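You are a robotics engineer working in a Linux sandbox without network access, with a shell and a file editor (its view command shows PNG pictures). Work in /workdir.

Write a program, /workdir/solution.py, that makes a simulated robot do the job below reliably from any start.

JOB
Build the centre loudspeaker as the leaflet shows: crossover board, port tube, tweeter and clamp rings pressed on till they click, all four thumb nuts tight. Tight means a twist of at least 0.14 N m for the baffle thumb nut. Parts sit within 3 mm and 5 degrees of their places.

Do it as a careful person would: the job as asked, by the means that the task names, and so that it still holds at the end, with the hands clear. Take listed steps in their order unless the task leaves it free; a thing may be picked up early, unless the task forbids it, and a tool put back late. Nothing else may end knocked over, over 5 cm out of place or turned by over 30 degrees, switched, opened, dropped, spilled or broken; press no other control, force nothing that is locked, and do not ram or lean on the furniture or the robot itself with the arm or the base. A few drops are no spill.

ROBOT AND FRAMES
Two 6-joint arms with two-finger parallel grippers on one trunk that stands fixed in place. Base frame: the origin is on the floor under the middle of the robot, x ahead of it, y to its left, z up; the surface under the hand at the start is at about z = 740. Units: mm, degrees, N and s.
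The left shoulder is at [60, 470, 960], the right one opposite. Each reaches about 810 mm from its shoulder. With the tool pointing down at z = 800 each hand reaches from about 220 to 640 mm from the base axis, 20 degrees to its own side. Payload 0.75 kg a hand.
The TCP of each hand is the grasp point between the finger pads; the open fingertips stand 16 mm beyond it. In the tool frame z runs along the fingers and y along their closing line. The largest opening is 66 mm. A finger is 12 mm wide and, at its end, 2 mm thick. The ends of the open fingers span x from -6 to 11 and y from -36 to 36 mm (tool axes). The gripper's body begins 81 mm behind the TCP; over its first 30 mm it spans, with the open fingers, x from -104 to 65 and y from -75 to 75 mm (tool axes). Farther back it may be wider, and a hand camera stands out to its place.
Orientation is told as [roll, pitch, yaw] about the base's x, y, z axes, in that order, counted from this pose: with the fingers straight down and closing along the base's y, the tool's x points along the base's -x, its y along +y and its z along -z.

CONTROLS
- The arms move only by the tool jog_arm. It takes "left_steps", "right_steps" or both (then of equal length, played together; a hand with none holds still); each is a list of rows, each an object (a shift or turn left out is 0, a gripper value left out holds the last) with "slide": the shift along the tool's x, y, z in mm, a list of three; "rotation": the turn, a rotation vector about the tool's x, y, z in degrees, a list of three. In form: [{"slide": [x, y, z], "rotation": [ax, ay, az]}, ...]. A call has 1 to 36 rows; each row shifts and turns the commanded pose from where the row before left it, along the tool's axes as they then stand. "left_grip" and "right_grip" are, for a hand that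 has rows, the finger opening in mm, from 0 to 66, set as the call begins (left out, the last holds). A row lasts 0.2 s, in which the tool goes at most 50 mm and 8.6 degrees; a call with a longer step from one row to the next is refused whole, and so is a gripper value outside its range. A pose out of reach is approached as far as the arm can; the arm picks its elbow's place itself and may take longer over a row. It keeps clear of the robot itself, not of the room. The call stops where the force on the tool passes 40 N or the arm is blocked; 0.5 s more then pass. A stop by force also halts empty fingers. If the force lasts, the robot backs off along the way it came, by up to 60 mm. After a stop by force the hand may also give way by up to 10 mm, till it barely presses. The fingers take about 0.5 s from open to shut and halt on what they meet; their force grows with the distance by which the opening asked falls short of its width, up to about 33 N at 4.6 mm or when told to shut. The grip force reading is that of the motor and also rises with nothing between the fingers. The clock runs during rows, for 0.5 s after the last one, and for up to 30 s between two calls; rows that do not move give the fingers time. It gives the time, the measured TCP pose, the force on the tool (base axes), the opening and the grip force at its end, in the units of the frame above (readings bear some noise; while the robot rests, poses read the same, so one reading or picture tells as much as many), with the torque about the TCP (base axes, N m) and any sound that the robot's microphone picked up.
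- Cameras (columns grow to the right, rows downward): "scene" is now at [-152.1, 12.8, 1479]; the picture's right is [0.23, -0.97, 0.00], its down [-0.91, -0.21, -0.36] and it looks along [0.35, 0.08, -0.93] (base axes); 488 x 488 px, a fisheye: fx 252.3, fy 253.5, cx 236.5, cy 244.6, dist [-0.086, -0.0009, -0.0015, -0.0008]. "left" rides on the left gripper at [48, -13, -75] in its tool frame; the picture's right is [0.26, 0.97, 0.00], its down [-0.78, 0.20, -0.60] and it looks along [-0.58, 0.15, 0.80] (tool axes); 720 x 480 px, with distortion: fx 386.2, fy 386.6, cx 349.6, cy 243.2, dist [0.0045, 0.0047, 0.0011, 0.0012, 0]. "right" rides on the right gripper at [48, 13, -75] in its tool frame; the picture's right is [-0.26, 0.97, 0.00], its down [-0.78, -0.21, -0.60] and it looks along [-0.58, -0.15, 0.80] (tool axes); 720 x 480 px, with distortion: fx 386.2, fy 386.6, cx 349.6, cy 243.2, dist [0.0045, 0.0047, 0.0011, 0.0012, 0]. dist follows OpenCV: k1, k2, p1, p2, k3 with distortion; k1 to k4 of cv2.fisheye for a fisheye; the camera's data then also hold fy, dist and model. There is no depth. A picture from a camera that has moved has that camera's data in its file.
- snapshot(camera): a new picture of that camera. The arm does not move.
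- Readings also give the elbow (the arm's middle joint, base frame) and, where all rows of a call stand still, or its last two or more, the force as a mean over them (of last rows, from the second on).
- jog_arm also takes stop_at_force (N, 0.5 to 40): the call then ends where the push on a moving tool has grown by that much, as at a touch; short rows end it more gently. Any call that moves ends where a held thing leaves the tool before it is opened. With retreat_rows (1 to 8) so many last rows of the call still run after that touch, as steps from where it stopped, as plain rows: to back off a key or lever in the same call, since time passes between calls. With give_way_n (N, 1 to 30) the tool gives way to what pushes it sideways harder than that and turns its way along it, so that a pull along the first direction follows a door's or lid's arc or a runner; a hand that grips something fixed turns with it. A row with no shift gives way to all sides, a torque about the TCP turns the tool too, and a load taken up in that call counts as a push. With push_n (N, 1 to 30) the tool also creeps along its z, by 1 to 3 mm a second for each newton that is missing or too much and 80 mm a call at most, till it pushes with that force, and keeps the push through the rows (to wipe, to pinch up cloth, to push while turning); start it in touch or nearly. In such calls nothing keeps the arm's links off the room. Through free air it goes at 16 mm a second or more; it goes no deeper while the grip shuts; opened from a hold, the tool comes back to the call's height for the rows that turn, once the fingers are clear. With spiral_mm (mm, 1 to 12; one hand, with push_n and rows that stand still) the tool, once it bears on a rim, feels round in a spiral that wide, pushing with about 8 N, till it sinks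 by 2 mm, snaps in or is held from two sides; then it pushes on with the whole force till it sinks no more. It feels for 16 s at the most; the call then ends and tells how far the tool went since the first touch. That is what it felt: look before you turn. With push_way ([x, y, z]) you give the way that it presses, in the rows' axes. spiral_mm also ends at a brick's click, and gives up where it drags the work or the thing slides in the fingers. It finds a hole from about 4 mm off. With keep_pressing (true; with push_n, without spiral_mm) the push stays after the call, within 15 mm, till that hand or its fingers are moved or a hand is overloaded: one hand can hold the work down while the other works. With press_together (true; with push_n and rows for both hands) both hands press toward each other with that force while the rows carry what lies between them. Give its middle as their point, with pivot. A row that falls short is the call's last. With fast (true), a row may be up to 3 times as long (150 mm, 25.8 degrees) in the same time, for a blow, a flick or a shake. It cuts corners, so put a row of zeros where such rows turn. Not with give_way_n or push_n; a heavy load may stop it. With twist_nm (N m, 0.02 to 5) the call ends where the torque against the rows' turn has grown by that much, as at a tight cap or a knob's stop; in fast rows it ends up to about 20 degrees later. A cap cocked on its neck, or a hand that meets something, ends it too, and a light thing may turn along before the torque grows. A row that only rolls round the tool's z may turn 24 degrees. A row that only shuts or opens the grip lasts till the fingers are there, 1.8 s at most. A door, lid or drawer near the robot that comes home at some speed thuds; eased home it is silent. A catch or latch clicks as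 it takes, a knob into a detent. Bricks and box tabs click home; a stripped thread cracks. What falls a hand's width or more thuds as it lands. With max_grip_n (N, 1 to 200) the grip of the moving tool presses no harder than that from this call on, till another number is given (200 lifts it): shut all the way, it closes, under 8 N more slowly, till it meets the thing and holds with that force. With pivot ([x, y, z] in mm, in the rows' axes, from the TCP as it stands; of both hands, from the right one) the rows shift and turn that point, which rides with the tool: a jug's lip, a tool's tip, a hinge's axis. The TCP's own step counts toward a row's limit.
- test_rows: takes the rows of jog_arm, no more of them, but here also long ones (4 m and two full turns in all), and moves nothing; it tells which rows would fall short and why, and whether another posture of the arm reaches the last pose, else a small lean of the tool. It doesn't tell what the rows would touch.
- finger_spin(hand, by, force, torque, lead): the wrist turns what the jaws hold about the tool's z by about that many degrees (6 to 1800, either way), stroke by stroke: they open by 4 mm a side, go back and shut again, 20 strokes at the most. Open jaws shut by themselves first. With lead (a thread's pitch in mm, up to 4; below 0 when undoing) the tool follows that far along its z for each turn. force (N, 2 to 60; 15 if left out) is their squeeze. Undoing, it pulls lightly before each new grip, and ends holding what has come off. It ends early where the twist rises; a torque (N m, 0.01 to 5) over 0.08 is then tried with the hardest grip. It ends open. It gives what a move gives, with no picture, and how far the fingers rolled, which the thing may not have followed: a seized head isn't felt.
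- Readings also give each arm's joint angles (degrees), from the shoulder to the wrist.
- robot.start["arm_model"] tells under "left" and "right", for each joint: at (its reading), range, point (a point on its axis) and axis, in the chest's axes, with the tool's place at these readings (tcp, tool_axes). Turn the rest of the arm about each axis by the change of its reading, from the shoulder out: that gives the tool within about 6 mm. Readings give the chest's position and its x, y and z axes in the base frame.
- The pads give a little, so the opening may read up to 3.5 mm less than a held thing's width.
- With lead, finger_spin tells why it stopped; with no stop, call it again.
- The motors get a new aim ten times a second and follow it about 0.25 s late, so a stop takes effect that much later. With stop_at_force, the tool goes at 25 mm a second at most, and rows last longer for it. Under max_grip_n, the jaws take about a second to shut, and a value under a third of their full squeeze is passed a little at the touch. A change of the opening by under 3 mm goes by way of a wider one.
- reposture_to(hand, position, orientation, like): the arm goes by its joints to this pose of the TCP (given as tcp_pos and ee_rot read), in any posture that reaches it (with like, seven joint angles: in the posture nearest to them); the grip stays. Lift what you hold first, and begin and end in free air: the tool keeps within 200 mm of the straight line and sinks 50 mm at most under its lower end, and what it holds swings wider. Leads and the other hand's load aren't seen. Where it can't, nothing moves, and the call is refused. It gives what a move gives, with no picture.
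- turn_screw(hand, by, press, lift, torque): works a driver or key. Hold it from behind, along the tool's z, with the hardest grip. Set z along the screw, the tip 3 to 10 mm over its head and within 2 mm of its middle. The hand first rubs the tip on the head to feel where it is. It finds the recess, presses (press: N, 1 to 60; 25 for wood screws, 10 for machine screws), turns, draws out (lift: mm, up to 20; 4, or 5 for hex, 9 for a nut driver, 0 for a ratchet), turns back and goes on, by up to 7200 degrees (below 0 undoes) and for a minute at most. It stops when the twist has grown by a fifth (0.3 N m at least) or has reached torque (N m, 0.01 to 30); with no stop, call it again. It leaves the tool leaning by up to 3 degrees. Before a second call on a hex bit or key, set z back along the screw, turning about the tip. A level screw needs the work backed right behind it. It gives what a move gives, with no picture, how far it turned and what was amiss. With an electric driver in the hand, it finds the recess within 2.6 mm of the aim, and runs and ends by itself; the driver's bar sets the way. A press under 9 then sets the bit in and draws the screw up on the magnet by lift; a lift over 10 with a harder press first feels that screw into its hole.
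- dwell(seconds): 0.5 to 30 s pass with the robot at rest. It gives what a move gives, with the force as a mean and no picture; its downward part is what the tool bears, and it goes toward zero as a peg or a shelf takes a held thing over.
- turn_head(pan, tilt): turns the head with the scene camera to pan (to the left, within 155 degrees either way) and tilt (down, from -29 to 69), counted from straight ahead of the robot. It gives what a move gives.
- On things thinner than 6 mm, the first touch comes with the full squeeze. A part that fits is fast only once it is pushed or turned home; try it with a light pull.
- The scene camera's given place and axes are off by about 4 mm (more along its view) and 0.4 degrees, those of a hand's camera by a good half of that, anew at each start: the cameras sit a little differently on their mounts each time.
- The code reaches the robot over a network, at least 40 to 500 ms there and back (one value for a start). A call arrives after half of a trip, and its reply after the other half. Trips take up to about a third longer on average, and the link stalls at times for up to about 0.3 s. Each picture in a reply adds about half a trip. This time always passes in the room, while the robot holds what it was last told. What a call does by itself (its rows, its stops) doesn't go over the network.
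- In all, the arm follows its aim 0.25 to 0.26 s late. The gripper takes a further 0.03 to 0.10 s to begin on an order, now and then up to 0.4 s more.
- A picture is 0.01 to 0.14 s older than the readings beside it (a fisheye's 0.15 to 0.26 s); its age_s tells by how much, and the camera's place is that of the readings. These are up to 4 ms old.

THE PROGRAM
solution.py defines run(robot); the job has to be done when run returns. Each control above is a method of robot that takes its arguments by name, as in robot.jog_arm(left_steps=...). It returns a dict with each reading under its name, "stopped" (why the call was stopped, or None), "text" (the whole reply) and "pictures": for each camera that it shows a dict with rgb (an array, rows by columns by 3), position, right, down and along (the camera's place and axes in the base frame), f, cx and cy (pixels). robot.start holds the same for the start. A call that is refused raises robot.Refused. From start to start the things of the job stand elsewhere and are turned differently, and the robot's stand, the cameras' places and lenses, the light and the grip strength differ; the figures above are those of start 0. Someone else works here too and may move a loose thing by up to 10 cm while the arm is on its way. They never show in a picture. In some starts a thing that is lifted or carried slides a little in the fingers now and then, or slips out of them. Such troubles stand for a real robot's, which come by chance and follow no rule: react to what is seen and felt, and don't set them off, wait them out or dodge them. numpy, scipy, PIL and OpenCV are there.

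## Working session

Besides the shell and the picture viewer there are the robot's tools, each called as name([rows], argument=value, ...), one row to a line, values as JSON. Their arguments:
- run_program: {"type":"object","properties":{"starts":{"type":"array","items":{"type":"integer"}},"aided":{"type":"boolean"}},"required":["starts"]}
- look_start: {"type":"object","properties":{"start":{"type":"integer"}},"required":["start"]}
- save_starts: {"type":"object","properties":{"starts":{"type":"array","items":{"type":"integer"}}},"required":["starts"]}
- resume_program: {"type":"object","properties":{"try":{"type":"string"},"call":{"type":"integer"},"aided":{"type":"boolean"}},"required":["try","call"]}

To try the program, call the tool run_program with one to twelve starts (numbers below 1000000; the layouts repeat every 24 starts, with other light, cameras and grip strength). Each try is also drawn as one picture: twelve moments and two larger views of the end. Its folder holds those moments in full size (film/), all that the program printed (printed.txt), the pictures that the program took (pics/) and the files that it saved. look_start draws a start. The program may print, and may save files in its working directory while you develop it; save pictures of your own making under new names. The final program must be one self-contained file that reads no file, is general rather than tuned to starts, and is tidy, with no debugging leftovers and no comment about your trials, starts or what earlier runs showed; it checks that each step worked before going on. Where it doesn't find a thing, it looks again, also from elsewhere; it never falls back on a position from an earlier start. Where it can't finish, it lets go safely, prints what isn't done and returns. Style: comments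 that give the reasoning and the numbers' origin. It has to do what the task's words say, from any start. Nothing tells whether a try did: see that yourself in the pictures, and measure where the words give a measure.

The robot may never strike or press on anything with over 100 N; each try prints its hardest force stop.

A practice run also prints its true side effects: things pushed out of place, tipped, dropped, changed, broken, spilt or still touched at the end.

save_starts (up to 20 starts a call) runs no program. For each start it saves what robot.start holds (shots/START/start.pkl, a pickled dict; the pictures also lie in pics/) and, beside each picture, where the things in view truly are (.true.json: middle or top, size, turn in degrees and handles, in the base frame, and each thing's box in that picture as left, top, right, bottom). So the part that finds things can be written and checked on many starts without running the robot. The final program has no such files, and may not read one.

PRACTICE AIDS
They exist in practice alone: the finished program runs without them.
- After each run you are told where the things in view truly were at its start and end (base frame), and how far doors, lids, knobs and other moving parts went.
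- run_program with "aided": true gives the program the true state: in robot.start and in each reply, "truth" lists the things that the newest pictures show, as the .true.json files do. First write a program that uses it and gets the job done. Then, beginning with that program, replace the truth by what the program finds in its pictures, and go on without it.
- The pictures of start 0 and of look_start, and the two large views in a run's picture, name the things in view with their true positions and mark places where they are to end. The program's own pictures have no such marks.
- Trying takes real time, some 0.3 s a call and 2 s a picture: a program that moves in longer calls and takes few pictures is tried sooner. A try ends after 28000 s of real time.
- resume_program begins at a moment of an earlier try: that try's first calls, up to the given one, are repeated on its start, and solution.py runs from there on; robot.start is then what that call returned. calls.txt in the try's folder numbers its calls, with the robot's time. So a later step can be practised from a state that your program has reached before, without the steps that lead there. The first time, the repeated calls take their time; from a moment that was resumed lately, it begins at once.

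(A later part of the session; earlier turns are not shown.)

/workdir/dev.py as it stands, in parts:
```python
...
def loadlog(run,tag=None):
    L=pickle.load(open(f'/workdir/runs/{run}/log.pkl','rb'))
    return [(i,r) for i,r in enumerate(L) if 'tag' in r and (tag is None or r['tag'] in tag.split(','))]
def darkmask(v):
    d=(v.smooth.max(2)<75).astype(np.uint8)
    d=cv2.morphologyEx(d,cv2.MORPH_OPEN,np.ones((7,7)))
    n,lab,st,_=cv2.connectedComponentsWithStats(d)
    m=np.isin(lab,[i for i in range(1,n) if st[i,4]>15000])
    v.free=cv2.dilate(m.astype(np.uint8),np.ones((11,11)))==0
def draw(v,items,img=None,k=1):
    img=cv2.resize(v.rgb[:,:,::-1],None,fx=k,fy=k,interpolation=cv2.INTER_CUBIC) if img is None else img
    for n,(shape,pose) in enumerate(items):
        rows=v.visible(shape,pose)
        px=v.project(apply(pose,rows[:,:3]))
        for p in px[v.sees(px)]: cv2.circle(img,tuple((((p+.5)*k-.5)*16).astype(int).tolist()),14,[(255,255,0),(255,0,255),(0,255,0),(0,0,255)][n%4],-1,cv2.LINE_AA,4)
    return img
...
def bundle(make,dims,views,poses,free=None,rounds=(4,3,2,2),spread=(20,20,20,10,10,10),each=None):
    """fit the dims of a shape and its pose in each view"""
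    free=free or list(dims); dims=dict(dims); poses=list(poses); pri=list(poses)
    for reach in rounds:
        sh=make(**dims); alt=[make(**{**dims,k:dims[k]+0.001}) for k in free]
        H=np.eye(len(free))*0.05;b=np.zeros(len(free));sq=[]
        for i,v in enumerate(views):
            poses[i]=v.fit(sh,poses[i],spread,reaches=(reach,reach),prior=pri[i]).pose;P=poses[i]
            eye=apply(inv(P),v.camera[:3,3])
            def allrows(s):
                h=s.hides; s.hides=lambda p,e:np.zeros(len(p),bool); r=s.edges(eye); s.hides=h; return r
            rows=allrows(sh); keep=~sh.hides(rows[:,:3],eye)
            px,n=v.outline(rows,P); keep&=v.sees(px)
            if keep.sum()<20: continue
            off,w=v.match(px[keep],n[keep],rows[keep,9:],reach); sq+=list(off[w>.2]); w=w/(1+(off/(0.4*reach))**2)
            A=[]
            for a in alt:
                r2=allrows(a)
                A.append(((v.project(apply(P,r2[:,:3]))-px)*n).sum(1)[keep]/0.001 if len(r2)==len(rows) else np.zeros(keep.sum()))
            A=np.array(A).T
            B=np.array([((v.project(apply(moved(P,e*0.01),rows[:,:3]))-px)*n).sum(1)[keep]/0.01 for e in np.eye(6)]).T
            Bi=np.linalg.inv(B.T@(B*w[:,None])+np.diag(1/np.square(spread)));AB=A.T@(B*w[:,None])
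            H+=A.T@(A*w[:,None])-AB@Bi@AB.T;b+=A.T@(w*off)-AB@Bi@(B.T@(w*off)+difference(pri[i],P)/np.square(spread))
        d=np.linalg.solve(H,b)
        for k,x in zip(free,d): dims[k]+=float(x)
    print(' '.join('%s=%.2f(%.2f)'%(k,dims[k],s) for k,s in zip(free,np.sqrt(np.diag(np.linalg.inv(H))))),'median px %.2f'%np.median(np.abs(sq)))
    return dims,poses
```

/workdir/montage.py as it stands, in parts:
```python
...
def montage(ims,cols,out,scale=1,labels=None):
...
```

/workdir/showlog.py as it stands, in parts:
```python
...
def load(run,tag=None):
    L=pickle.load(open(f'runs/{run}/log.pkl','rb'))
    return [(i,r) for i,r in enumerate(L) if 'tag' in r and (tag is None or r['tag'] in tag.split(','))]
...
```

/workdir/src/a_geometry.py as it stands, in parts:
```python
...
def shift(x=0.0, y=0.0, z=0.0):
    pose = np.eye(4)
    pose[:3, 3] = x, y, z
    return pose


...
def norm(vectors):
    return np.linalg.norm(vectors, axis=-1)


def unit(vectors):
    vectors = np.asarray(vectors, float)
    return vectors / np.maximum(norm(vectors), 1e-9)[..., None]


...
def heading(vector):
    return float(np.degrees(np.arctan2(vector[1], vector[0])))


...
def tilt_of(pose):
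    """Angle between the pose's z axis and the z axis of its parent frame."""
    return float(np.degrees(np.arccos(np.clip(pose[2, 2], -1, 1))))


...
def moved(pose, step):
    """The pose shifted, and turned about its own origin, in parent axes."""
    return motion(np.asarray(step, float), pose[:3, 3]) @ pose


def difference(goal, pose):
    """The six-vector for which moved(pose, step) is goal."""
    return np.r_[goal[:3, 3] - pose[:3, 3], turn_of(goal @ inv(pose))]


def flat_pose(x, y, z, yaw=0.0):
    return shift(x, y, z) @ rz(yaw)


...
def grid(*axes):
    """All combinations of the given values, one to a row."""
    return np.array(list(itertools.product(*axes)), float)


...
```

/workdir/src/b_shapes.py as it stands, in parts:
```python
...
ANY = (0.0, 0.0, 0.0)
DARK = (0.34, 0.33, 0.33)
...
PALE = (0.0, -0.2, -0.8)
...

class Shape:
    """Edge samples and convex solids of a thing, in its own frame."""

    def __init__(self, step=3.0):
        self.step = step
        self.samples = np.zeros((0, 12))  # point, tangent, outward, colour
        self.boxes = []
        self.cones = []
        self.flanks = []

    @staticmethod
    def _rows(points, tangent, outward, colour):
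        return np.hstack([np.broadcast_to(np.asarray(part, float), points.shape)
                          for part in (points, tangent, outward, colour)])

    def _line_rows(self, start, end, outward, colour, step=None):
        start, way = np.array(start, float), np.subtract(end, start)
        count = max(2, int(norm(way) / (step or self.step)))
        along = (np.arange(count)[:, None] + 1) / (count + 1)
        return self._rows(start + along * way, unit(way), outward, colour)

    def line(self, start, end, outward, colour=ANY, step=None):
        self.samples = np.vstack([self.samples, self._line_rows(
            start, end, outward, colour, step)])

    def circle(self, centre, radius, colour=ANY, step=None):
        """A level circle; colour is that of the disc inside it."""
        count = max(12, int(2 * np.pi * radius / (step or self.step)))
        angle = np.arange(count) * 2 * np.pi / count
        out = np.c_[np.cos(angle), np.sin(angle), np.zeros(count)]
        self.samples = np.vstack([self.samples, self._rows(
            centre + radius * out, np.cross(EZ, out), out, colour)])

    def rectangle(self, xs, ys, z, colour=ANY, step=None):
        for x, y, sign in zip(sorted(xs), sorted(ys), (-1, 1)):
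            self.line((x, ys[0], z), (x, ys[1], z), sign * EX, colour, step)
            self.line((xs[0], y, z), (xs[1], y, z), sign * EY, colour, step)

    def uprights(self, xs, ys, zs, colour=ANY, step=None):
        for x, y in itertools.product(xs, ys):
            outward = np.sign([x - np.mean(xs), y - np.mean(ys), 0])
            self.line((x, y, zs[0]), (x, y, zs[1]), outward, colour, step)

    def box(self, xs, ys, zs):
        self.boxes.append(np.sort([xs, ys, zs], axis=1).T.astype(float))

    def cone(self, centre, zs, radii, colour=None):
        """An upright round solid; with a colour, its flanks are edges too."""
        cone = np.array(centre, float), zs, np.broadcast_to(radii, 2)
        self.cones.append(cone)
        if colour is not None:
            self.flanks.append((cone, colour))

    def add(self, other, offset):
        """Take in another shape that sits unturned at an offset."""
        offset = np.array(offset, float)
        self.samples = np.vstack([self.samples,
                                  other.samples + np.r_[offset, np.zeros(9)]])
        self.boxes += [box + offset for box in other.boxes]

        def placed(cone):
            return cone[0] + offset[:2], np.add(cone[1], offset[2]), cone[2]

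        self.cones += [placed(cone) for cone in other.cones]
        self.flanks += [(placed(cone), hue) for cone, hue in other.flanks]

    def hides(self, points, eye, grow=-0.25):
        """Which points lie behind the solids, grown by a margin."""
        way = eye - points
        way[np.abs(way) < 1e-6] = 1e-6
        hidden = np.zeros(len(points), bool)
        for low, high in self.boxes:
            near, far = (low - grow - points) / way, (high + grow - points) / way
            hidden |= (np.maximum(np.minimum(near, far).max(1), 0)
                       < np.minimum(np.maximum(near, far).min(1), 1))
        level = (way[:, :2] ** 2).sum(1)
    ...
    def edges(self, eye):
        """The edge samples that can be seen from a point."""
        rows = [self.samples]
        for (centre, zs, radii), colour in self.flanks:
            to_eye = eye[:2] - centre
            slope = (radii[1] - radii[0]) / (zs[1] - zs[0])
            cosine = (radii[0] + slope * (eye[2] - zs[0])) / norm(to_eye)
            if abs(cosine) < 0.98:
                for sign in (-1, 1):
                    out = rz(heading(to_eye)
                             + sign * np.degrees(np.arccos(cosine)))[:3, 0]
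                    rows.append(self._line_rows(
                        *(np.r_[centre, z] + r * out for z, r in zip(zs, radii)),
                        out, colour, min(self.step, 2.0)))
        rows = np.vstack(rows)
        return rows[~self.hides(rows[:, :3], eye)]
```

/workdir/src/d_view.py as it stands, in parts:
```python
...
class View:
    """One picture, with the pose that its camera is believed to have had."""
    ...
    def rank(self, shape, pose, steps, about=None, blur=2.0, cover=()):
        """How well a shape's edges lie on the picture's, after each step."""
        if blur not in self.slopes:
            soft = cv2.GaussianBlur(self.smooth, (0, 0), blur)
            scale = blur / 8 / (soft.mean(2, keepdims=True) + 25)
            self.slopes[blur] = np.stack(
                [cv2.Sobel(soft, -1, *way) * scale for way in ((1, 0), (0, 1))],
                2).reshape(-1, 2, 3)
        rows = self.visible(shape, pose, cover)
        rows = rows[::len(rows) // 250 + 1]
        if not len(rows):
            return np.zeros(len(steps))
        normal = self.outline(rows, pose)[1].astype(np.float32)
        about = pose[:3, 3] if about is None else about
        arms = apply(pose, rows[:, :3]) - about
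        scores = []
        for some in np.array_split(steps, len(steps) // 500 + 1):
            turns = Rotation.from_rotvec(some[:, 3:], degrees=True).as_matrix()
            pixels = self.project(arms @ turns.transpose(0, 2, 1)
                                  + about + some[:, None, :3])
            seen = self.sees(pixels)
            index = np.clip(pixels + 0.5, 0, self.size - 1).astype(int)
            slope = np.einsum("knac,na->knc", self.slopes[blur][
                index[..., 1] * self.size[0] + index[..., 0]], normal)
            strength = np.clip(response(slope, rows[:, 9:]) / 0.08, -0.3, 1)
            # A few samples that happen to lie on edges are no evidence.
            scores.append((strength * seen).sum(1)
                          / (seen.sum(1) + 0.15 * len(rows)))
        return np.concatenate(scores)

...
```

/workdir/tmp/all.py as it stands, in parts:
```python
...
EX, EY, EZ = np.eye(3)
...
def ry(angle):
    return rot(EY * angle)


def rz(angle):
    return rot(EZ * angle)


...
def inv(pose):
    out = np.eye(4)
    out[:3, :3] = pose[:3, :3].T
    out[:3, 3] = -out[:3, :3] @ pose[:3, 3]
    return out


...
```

```bash
cd /workdir; cat t3.py; cat solution.py | sed -n 88,120p; cat montage.py showlog.py; ls runs/007_start0 runs/007_start0/pics | head -30; cat shots/0/pics/000_scene.true.json | head -c 2500
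```

```text
from dev import *
def cab(H,ix,iy,F,sx,sy,sr,x1,x2,py,pz,pr,r1,r2,rw,ry,rz,b1,b2,b3,b4,bw,bz,by,kx,ky,kz,ox,oy,st,ty,tz,tr):
    s=Shape(4.01)
    s.rectangle((-ox,ox),(-oy,oy),H);s.rectangle((-ix,ix),(-iy,iy),H)
    s.uprights((-ox,ox),(-oy,oy),(0,H))
    s.box((-ox,ox),(-oy,oy),(0,F))
    for g in (-1,1):
        s.box((-ox,ox),(g*iy,g*oy),(0,H));s.box((g*ix,g*ox),(-oy,oy),(0,H))
        for h in (-1,1):
            s.cone((h*sx,g*sy),(H+6,94.5),sr,ANY);s.circle((h*sx,g*sy,96),st)
            s.box((h*kx,h*ix),(g*ky,g*iy),(0,kz))
            s.line((h*kx,g*ky,kz),(h*ix,g*ky,kz),-g*EY);s.line((h*kx,g*ky,kz),(h*kx,g*iy,kz),-h*EX)
        for x in (r1,r2):
            b=((x-rw,x+rw),(g*ry,g*iy),(F,rz));s.box(*b)
            s.uprights(*b,DARK)
            s.rectangle(b[0],b[1],rz)
        for x in (x1,x2): s.circle((x,g*py,pz),pr,PALE)
    for x in (b1,b2,b3,b4):
        b=((x-bw,x+bw),(-by,by),(F,bz));s.box(*b)
        s.rectangle(b[0],b[1],bz,DARK);s.rectangle(b[0],b[1],F,DARK)
    return s
D=dict(H=74.5,ix=137,iy=47,F=8,sx=135,sy=45,sr=3,x1=3.5,x2=53.5,py=20,pz=15,pr=4,r1=-83,r2=-67,rw=3,ry=41,rz=70.5,b1=-61,b2=-15,b3=70,b4=116,bw=1.5,bz=13,by=45,kx=125,ky=35,kz=73,ox=145,oy=55,st=2,ty=12,tz=30,tr=5)
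if __name__=='__main__':
    L=dict(loadlog('005_start15','cab'))
    E={18:[-1.2,8.7,4.4,0.4,0.8,2.5],20:[0.,7.9,4.3,0.7,1.,2.6],12:[2.6,4.1,3.5,1.4,0.7,2.7],14:[1.3,7.2,5.3,0.6,1.3,2.7],16:[2.7,8.8,2.9,0.,1.2,2.4],10:[3.,5.9,4.7,0.7,1.3,2.8],22:[0.3,7.5,2.9,1.,0.,2.3],24:[2.3,5.8,2.9,1.4,0.7,2.4]}
    V=[]
    for k,e in E.items():
        v=View(L[k]['pictures']['left']);v.camera=moved(v.camera,e);darkmask(v);V.append(v)
    P=[flat_pose(450,70,740,-90)]*len(V)
    D,P=bundle(cab,D,V,P,[k for k in D if k not in('ox','ty','tz','tr')],rounds=(6,5,4,3,3,2,2,2))
    montage([draw(v,[(cab(**D),p)],k=1.2) for v,p in list(zip(V,P))[:4]],2,'tmp/m.png')
    for p in P: print(difference(p,flat_pose(450,70,740,-90)))
    LOG.append(dict(s.last,cmd=(s.p,s.R),side=s.side,note=tag))
    print(tag,'q',q.round(1),'dq',(ik(s.side,m,Rm)-q).round(2),'tau',tau(s.side,s.last).round(2),'err',(m-s.p).round(1),'t',s.last['time'],s.last['stopped'] or '')
import io,contextlib
def run(robot):
    buf=io.StringIO()
    try:
        with contextlib.redirect_stdout(buf): body(robot)
    finally: open('out.txt','w').write(buf.getvalue()); save()
def body(robot):
    LOG.append(robot.start)
    L,R=Arm(robot,'left'),Arm(robot,'right')
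    L.go([520,200,1000],rpy(0,-25,-30)@rz(0),wait=2);L.snap('leaflet')
    L.go([540,120,1000],rpy(0,-35,-30)@rz(0),wait=2);L.snap('leaflet')
    L.go([350,120,930],rpy(0,0,0),wait=2)
    for i in range(3):
        p=L.snap('x')['pictures']['left'];print('NOISE',p['position'],L.last['left_tcp_pos'],p['along'],L.last['left_ee_rot']);L.last=robot.dwell(seconds=0.5)
    r=robot.test_rows(left_steps=[dict(slide=[0,0,1])]);print('TEST',r)
    r=robot.test_rows(left_steps=[dict(slide=[-400,0,1])]);print('TEST',r)
    Rv=rz(90)@ry(-65)@R0@rz(-15)
    R.go(view('right',[350,120,1000],Rv,330,(350,200)),Rv,wait=2)
    for yaw in (0,-45,-90,-135,-180):
        L.go(L.p,rpy(0,0,yaw),wait=2); R.go(R.p,wait=1); R.snap('grip')
    R.go(view('right',[350,120,955],Rv,220,(350,160)),Rv,wait=2)
    for yaw,gap in ((-180,66),(-90,66),(-90,20),(0,20)):
        L.go(L.p,rpy(0,0,yaw),grip=gap,wait=3); R.go(R.p,wait=1); R.snap('grip')
    r=robot.reposture_to(hand='right',position=[350,-300,1000],orientation=[0,0,0]);print('REPOST',r['text'])
    r=robot.finger_spin(hand='right',by=200);print('SPIN',r['text'])
import sys,cv2,numpy as np
def montage(ims,cols,out,scale=1,labels=None):
    ims=[cv2.imread(i) if isinstance(i,str) else i for i in ims]
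    ims=[cv2.resize(i,None,fx=scale,fy=scale,interpolation=cv2.INTER_AREA if scale<1 else cv2.INTER_CUBIC) for i in ims]
    h=max(i.shape[0] for i in ims);w=max(i.shape[1] for i in ims)
    rows=(len(ims)+cols-1)//cols
    M=np.zeros((rows*h,cols*w,3),np.uint8)
    for k,i in enumerate(ims):
        i=np.ascontiguousarray(i)
        if labels: cv2.putText(i,str(labels[k]),(4,16),0,0.55,(0,255,255),1,cv2.LINE_AA)
        M[k//cols*h:k//cols*h+i.shape[0],k%cols*w:k%cols*w+i.shape[1]]=i
    cv2.imwrite(out,M)
if __name__=='__main__':
    montage(sys.argv[4:],int(sys.argv[2]),sys.argv[1],float(sys.argv[3]),[a.split('/')[-1][:-4] for a in sys.argv[4:]])
import sys,pickle
from montage import *
def load(run,tag=None):
    L=pickle.load(open(f'runs/{run}/log.pkl','rb'))
    return [(i,r) for i,r in enumerate(L) if 'tag' in r and (tag is None or r['tag'] in tag.split(','))]
def bgr(r): return list(r['pictures'].values())[0]['rgb'][:,:,::-1]
if __name__=='__main__':
    L=load(sys.argv[1],sys.argv[2])
    montage([bgr(r)[::-1,::-1] for i,r in L],int(sys.argv[3]),'tmp/m.png',float(sys.argv[4]),[i for i,r in L])
runs/007_start0:
calls.txt
film
film.png
log.pkl
out.txt
pics
printed.txt
solution.py

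runs/007_start0/pics:
000_left.json
000_left.png
000_right.json
000_right.png
000_scene.json
000_scene.png
005_scene.json
005_scene.png
007_left.json
007_left.png
009_left.json
009_left.png
012_left.json
012_left.png
014_left.json
014_left.png
017_left.json
017_left.png
019_left.json
{"time_s": 0.0, "things": [{"name": "speaker cabinet", "centre": [542.0, 114.0, 788.0], "size": [302.0, 110.0, 96.0], "yaw": -90.0, "tilt": 0, "foot_top_z": [740.0, 836.0], "box": [210, 122, 294, 165]}, {"name": "window brace", "centre": [547.0, 380.0, 778.0], "size": [8.0, 91.0, 64.0], "yaw": -8.0, "tilt": 0, "foot_top_z": [746.0, 810.0], "box": [174, 123, 198, 141]}, {"name": "front baffle", "centre": [535.0, 523.0, 762.0], "size": [290.0, 110.0, 9.0], "yaw": -8.0, "tilt": 0, "foot_top_z": [758.0, 767.0], "box": [126, 110, 183, 163]}, {"name": "felt pad", "centre": [417.0, 183.0, 751.0], "size": [40.0, 88.0, 22.0], "yaw": 44.0, "tilt": 0, "foot_top_z": [740.0, 762.0], "box": [211, 156, 238, 176]}, {"name": "felt pad", "centre": [382.0, 97.0, 751.0], "size": [40.0, 88.0, 22.0], "yaw": -88.0, "tilt": 0, "foot_top_z": [740.0, 762.0], "box": [238, 165, 254, 189]}, {"name": "woofer", "centre": [425.0, -230.0, 767.0], "size": [54.0, 54.0, 42.0], "yaw": 107.0, "tilt": 0, "foot_top_z": [746.0, 788.0], "box": [328, 175, 344, 193]}, {"name": "woofer", "centre": [399.0, -3.0, 761.0], "size": [54.0, 54.0, 42.0], "yaw": -15.0, "tilt": 0, "foot_top_z": [740.0, 782.0], "box": [267, 168, 284, 184]}, {"name": "crossover board", "centre": [661.0, 81.0, 751.0], "size": [62.0, 52.0, 22.0], "yaw": 106.0, "tilt": 0, "foot_top_z": [740.0, 762.0]}, {"name": "tweeter", "centre": [742.0, -244.0, 752.0], "size": [40.0, 40.0, 25.0], "yaw": 84.0, "tilt": 0, "foot_top_z": [740.0, 765.0], "box": [331, 133, 340, 139]}, {"name":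 "port tube", "centre": [489.0, -138.0, 773.0], "size": [34.0, 34.0, 54.0], "yaw": 170.0, "tilt": 0, "foot_top_z": [746.0, 800.0], "box": [307, 156, 319, 172]}, {"name": "clamp ring", "centre": [494.0, -405.0, 746.0], "size": [60.0, 60.0, 12.0], "yaw": 12.0, "tilt": 0, "foot_top_z": [740.0, 752.0], "box": [364, 179, 377, 194]}, {"name": "clamp ring", "centre": [515.0, -200.0, 752.0], "size": [60.0, 60.0, 12.0], "yaw": -90.0, "tilt": 0, "foot_top_z": [746.0, 758.0], "box": [318, 160, 335, 175]}, {"name": "baffle thumb nut", "centre": [372.0, -370.0, 747.0], "size": [20.0, 20.0, 14.0], "yaw": 165.0, "tilt": 0, "foot_top_z": [740.0, 754.0]}, {"name": "baffle thumb nut", "centre": [427.0, -294.0, 753.0], "size": [20.0, 20.0, 14.0], "yaw": -58.0, "tilt": 0, "foot_top_z": [746.0, 760.0]}, {"name": "baffle thumb nut", "centre": [698.0, -331.0, 747.0], "size": [20.0, 20.0, 14.0], "yaw": 52.0, "tilt": 0, "foot_top_z": [740.0, 754.0]}, {"name": "baffle thumb nut", "centre"
```

View /workdir/start0/pics/000_scene.png

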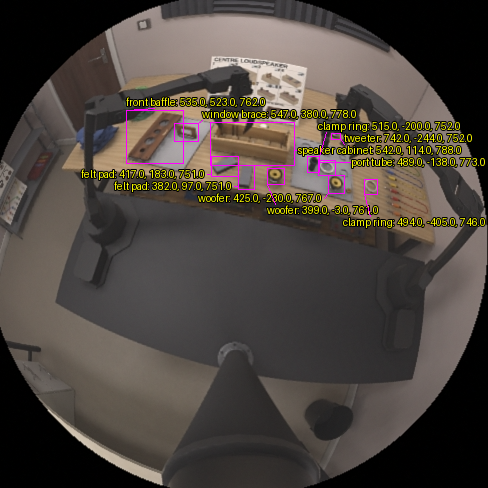

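```bash
cd /workdir; python3 showlog.py 005_start15 cab 3 0.75; cp tmp/m.png tmp/m1.png; python3 showlog.py 005_start15 baffle,brace,pad,board,woofer,tweeter,tube,ring,nut 5 0.5; python3 - <<'E'
import pickle
L=pickle.load(open('/workdir/runs/005_start15/log.pkl','rb'))
print([(i,r['tag']) for i,r in enumerate(L) if 'tag' in r])
E
```

```text
[(6, 'leaflet'), (10, 'cab'), (12, 'cab'), (14, 'cab'), (16, 'cab'), (18, 'cab'), (20, 'cab'), (22, 'cab'), (24, 'cab'), (26, 'baffle'), (28, 'baffle'), (30, 'baffle'), (32, 'baffle'), (34, 'brace'), (36, 'brace'), (38, 'brace'), (40, 'brace'), (42, 'pad'), (44, 'pad'), (46, 'pad'), (48, 'pad'), (50, 'pad'), (52, 'pad'), (54, 'pad'), (56, 'pad'), (58, 'board'), (60, 'board'), (62, 'board'), (64, 'board'), (67, 'woofer'), (69, 'woofer'), (71, 'woofer'), (73, 'woofer'), (75, 'woofer'), (77, 'woofer'), (79, 'woofer'), (81, 'woofer'), (83, 'tweeter'), (85, 'tweeter'), (87, 'tweeter'), (89, 'tweeter'), (91, 'tube'), (93, 'tube'), (95, 'tube'), (97, 'tube'), (99, 'ring'), (101, 'ring'), (103, 'ring'), (105, 'ring'), (107, 'ring'), (109, 'ring'), (111, 'ring'), (113, 'ring'), (115, 'nut'), (117, 'nut')]
```

View /workdir/tmp/m1.png

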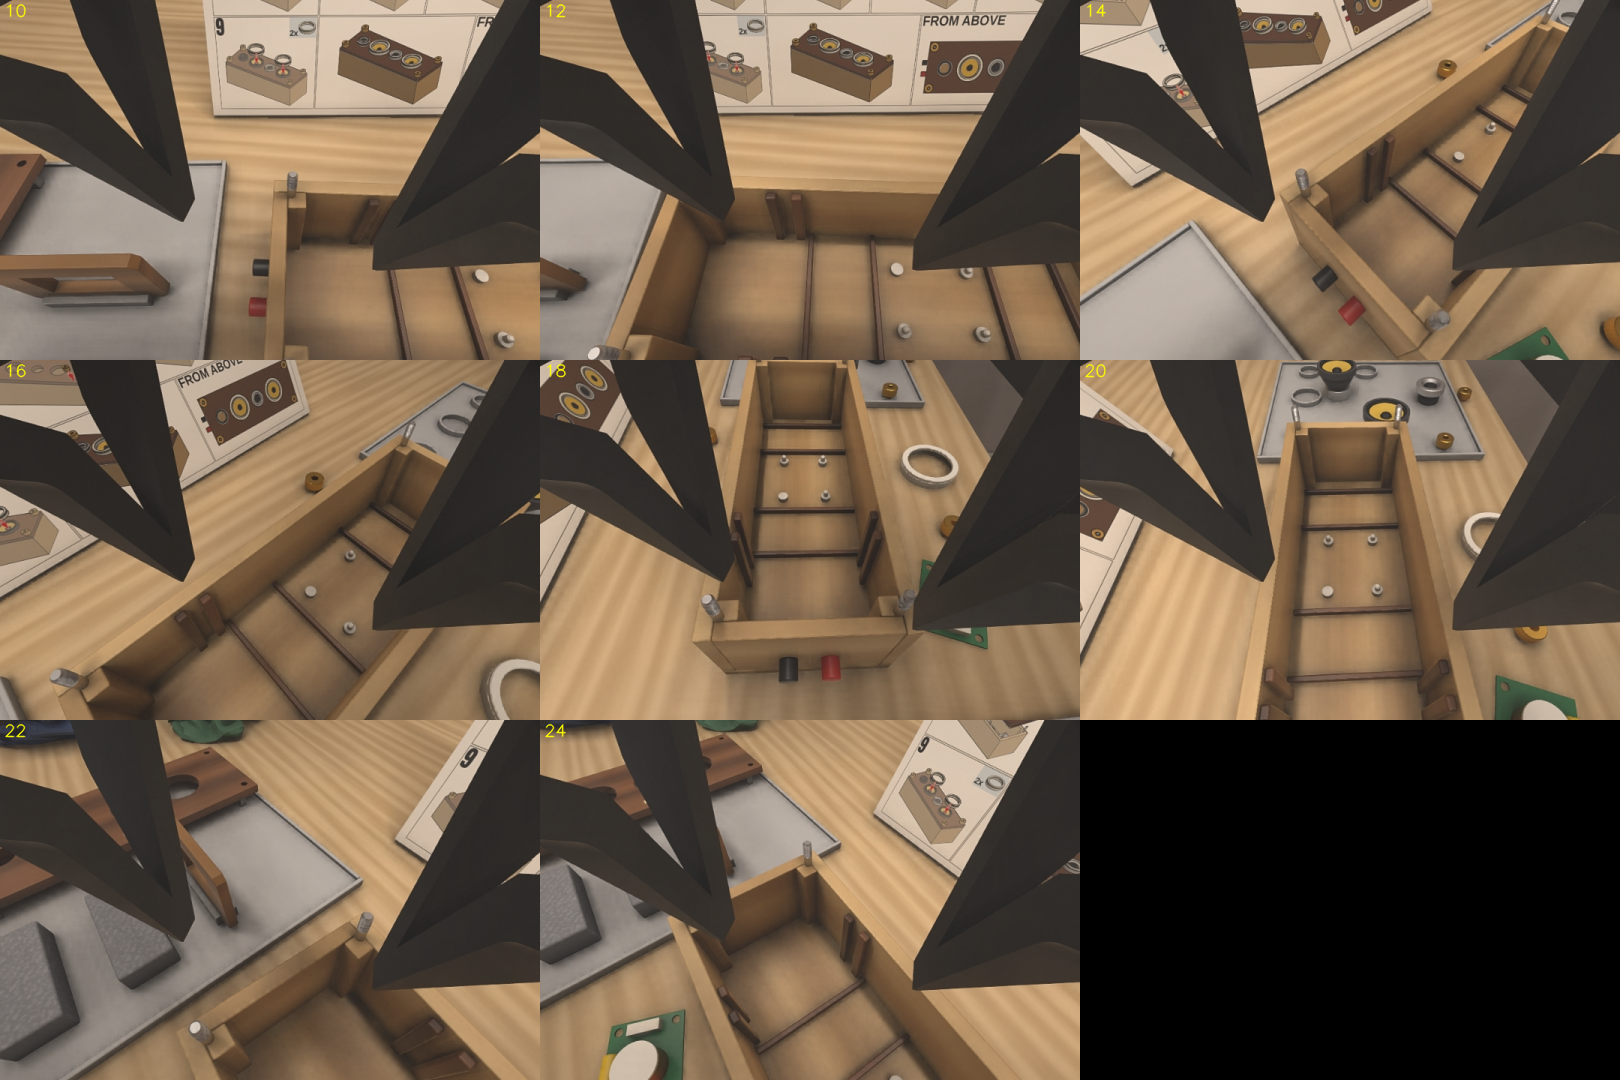

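View /workdir/tmp/m.png

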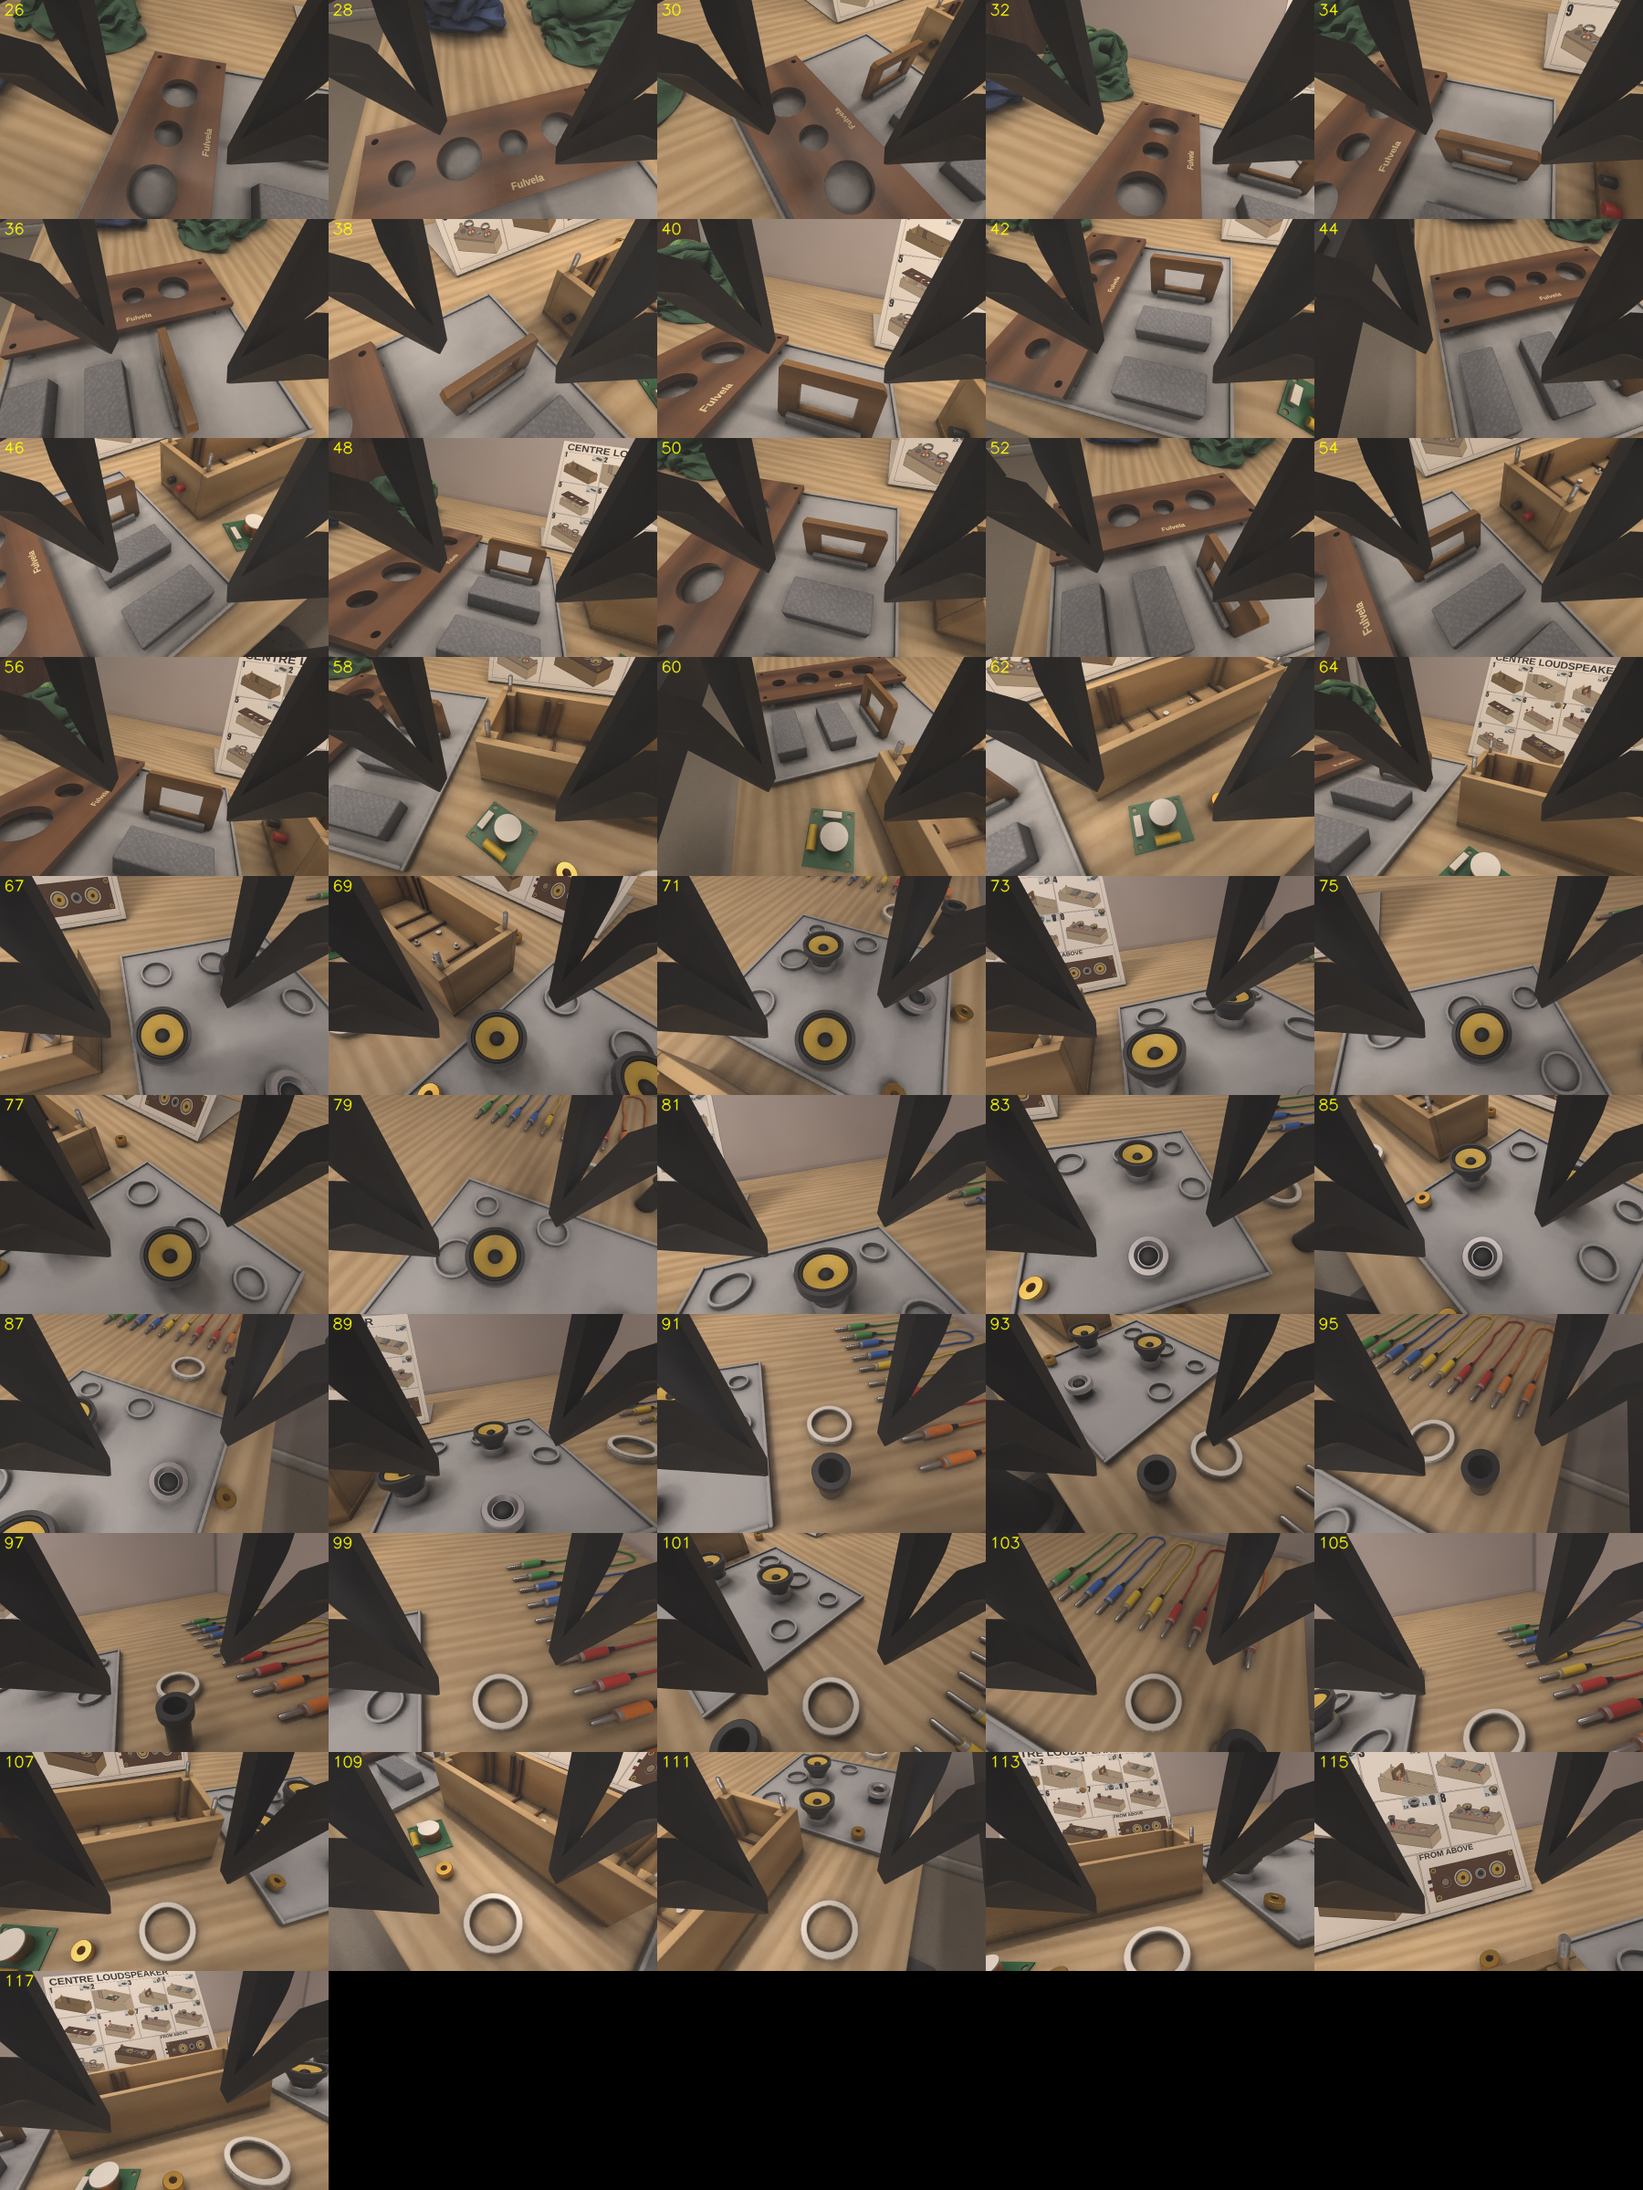

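```bash
cd /workdir; python3 - <<'E'
import re
s=open('src/b_shapes.py').read()
a=s.index('class Shape:'); b=s.index('    def add(self, other')
s=s[:a]+'''class Shape:
    """Edge samples and convex solids of a thing, in its own frame.

    A sample holds a point, its tangent, the outward direction, a colour, and
    whether it is a square corner that only shows as part of the silhouette.
    """

    def __init__(self, step=3.0):
        self.step = step
        self.samples = np.zeros((0, 13))
        self.boxes = []
        self.cones = []
        self.flanks = []

    @staticmethod
    def _rows(points, tangent, outward, colour, corner):
        parts = [np.broadcast_to(np.asarray(part, float), points.shape)
                 for part in (points, tangent, outward, colour)]
        return np.column_stack(parts + [np.full(len(points), float(corner))])

    def _line_rows(self, start, end, outward, colour, step=None, corner=False):
        start, way = np.array(start, float), np.subtract(end, start)
        count = max(1, int(norm(way) / (step or self.step) + 0.37))
        along = (np.arange(count)[:, None] + 1) / (count + 1)
        return self._rows(start + along * way, unit(way), outward, colour, corner)

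    def line(self, start, end, outward, colour=ANY, step=None, corner=False):
        self.samples = np.vstack([self.samples, self._line_rows(
            start, end, outward, colour, step, corner)])

    def circle(self, centre, radius, colour=ANY, step=None, facing=0):
        """A level circle round a disc of that colour.

        facing is 1 or -1 for the silhouette of a solid's top or bottom.
        """
        count = max(12, int(2 * np.pi * radius / (step or self.step)))
        angle = np.arange(count) * 2 * np.pi / count
        out = np.c_[np.cos(angle), np.sin(angle), np.zeros(count)]
        self.samples = np.vstack([self.samples, self._rows(
            centre + radius * out, np.cross(EZ, out), out + facing * EZ, colour,
            facing != 0)])

    def rectangle(self, xs, ys, z, colour=ANY, step=None):
        for x, y, sign in zip(sorted(xs), sorted(ys), (-1, 1)):
            self.line((x, ys[0], z), (x, ys[1], z), sign * EX, colour, step)
            self.line((xs[0], y, z), (xs[1], y, z), sign * EY, colour, step)

    def box(self, xs, ys, zs, colour=None, step=None):
        """A solid box; with a colour, its silhouette is made of edges."""
        box = np.sort([xs, ys, zs], axis=1).T.astype(float)
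        self.boxes.append(box)
        if colour is None:
            return
        middle, half = box.mean(0), (box[1] - box[0]) / 2
        for out in grid(*[(-1, 0, 1)] * 3):
            if np.count_nonzero(out) == 2:
                self.line(middle + half * (out - (out == 0)),
                          middle + half * (out + (out == 0)),
                          out, colour, step, corner=True)

    def cone(self, centre, zs, radii, colour=None):
        """An upright round solid; with a colour, its flanks are edges too."""
        cone = np.array(centre, float), zs, np.broadcast_to(radii, 2)
        self.cones.append(cone)
        if colour is not None:
            self.flanks.append((cone, colour))

'''+s[b:]
s=s.replace("np.r_[offset, np.zeros(9)]","np.r_[offset, np.zeros(10)]")
s=s.replace('''        rows = [self.samples]
''','''        point, tangent, outward = np.split(self.samples[:, :9], 3, axis=1)
        grazed = (np.abs((outward * (eye - point)).sum(1))
                  < np.abs((np.cross(tangent, outward) * (eye - point)).sum(1)))
        rows = [self.samples[grazed | (self.samples[:, 12] == 0)]]
''')
open('src/b_shapes.py','w').write(s)
s=open('src/d_view.py').read().replace("rows[:, 9:]","rows[:, 9:12]");open('src/d_view.py','w').write(s)
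s=open('dev.py').read().replace("rows[keep,9:]","rows[keep,9:12]")
s=s.replace("A.append(((v.project","A.append(((v.project")
open('dev.py','w').write(s)
E
cat > src/c_kinematics.py <<'E'
# ----------------------------------------------------------------------------
# The arm's joints. The link lengths are those of robot.start["arm_model"].
# ----------------------------------------------------------------------------

SIDES = {"left": 1, "right": -1}
UPPER_ARM = float(np.hypot(300.0, 59.5))
ELBOW_KINK = float(np.degrees(np.arctan2(59.5, 300.0)))
FOREARM = 300.0
HAND = 199.8
DOWN = np.diag([-1.0, 1.0, -1.0, 1.0])  # the tool at roll, pitch and yaw 0


def shoulder(side):
    return np.array([60.0, 470.0 * SIDES[side], 960.0])


def links(side, joints):
    """The frames of the six joints, and the tool's."""
    sign = -SIDES[side]
    steps = (shift(*shoulder(side)) @ rz(sign * joints[0]), ry(joints[1]),
             shift(59.5, 0, 300.0) @ ry(joints[2]), rz(sign * joints[3]),
             shift(z=FOREARM) @ ry(joints[4]), rz(sign * joints[5]), shift(z=HAND))
    return list(itertools.accumulate(steps, np.matmul))


def forward(side, joints):
    return links(side, joints)[-1]


def inverse(side, pose):
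    """The joints for a tool pose, elbow up; stretched if it is out of reach."""
    wrist = pose[:3, 3] - HAND * pose[:3, 2] - shoulder(side)
    bend = np.arccos(np.clip((wrist @ wrist - UPPER_ARM ** 2 - FOREARM ** 2)
                             / (2 * UPPER_ARM * FOREARM), -1, 1))
    lean = np.arctan2(norm(wrist[:2]), wrist[2]) - np.arctan2(
        FOREARM * np.sin(bend), UPPER_ARM + FOREARM * np.cos(bend))
    bend, lean, sign = np.degrees(bend), np.degrees(lean), -SIDES[side]
    rest = inv(rz(heading(wrist)) @ ry(lean + bend)) @ pose
    return np.array([sign * heading(wrist), lean - ELBOW_KINK, bend + ELBOW_KINK,
                     sign * heading(rest[:, 2]), tilt_of(rest),
                     sign * heading((-rest[2, 0], rest[2, 1]))])


def jacobian(side, joints):
    """The tool's step, as moved() takes it, for a degree of each joint."""
    *frames, tool = links(side, joints)
    axes = np.array([frame[:3, 1] if n in (1, 2, 4) else -SIDES[side] * frame[:3, 2]
                     for n, frame in enumerate(frames)])
    arms = np.array([tool[:3, 3] - frame[:3, 3] for frame in frames])
    return np.vstack([np.radians(np.cross(axes, arms)).T, axes.T])


def read_pose(side, reply):
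    pose = shift(*reply[side + "_tcp_pos"])
    pose[:3, :3] = Rotation.from_euler("xyz", reply[side + "_ee_rot"],
                                       degrees=True).as_matrix()
    return pose @ DOWN


E
cat > t3.py <<'E'
from dev import *
RED=(-0.2,1.0,0.2)
def cab(H,ix,iy,sx,sy,sr,x1,x2,py,pz,pr,r1,r2,rw,ry,rz,b1,b2,b3,b4,bw,bz,F,kx,ky,ox,oy,st):
    s=Shape(4.01)
    s.rectangle((-ox,ox),(-oy,oy),H,step=8.01);s.rectangle((-ix,ix),(-iy,iy),H,step=6.01)
    s.box((-ox,ox),(-oy,oy),(0,F-.5))
    for g in (-1,1):
        s.box((-ox,ox),(g*iy,g*oy),(0,H));s.box((g*ix,g*ox),(-oy,oy),(0,H))
        for h in (-1,1):
            s.line((h*ox,g*oy,0),(h*ox,g*oy,H),(h,g,0),step=6.01)
            s.cone((h*sx,g*sy),(H+6,94.5),sr,PALE if 0 else ANY);s.circle((h*sx,g*sy,96),st,facing=1)
            s.box((h*kx,h*ix),(g*ky,g*iy),(0,H))
            s.line((h*kx,g*ky,H),(h*ix,g*ky,H),-g*EY);s.line((h*kx,g*ky,H),(h*kx,g*iy,H),-h*EX)
        for x in (r1,r2):
            s.box((x-rw,x+rw),(g*ry,g*iy),(F,rz),DARK)
        for x in (x1,x2): s.circle((x,g*py,pz),pr,PALE)
    for x in (b1,b2,b3,b4):
        s.box((x-bw,x+bw),(-iy,iy),(F,bz),DARK)
    return s
D=dict(H=74.5,ix=136.6,iy=46.4,F=8,sx=134.6,sy=44.6,sr=3,x1=4.5,x2=54.5,py=20,pz=15,pr=4.2,r1=-83,r2=-67,rw=2.8,ry=41.6,rz=70.5,b1=-60,b2=-13,b3=70,b4=116.5,bw=1.5,bz=12,kx=125.4,ky=35.3,ox=145,oy=55,st=2)
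if __name__=='__main__':
    L=dict(loadlog('005_start15','cab'))
    E={18:[-1.2,8.7,4.4,0.4,0.8,2.5],20:[0.,7.9,4.3,0.7,1.,2.6],12:[2.6,4.1,3.5,1.4,0.7,2.7],14:[1.3,7.2,5.3,0.6,1.3,2.7],16:[2.7,8.8,2.9,0.,1.2,2.4],10:[3.,5.9,4.7,0.7,1.3,2.8],22:[0.3,7.5,2.9,1.,0.,2.3],24:[2.3,5.8,2.9,1.4,0.7,2.4]}
    V=[]
    for k,e in E.items():
        v=View(L[k]['pictures']['left']);v.camera=moved(v.camera,e);darkmask(v);V.append(v)
    P=[flat_pose(450,70,740,-90)]*len(V)
    D,P=bundle(cab,D,V,P,[k for k in D if k not in('ox',)],rounds=(6,5,4,3,3,2,2,2))
    montage([draw(v,[(cab(**D),p)],k=1.2) for v,p in list(zip(V,P))[:4]],2,'tmp/m.png')
    for p in P: print(difference(p,flat_pose(450,70,740,-90)))
E
time python3 t3.py
```

```text
H=74.46(0.19) ix=136.55(0.07) iy=46.37(0.05) F=9.04(0.29) sx=134.20(0.07) sy=44.17(0.06) sr=2.96(0.03) x1=5.35(0.21) x2=55.55(0.29) py=20.10(0.07) pz=13.31(0.37) pr=4.37(0.04) r1=-82.94(0.10) r2=-66.55(0.11) rw=2.93(0.06) ry=42.10(0.10) rz=74.31(0.30) b1=-60.01(0.09) b2=-12.77(0.14) b3=70.47(0.22) b4=117.43(0.26) bw=0.47(0.04) bz=13.00(0.28) kx=125.39(0.09) ky=35.32(0.08) oy=54.99(0.06) st=2.00(0.09) median px 0.15
[ 0.05  0.67  2.35 -0.26 -0.2   0.01]
[ 0.2   0.62  1.75 -0.16  0.07  0.15]
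[ 1.39  0.22  0.58  0.31 -0.18  0.21]
[-0.41  0.86  2.33 -0.11  0.5   0.19]
[ 0.44 -0.54  1.04 -0.91  0.29 -0.12]
[ 0.8  -0.3   1.29 -0.07  0.33  0.31]
[ 0.93  1.45  0.26  0.57 -0.58  0.05]
[-0.51  0.44  1.33  0.2   0.45 -0.07]
real	0m3.392s
user	0m3.470s
sys	0m0.105s
```

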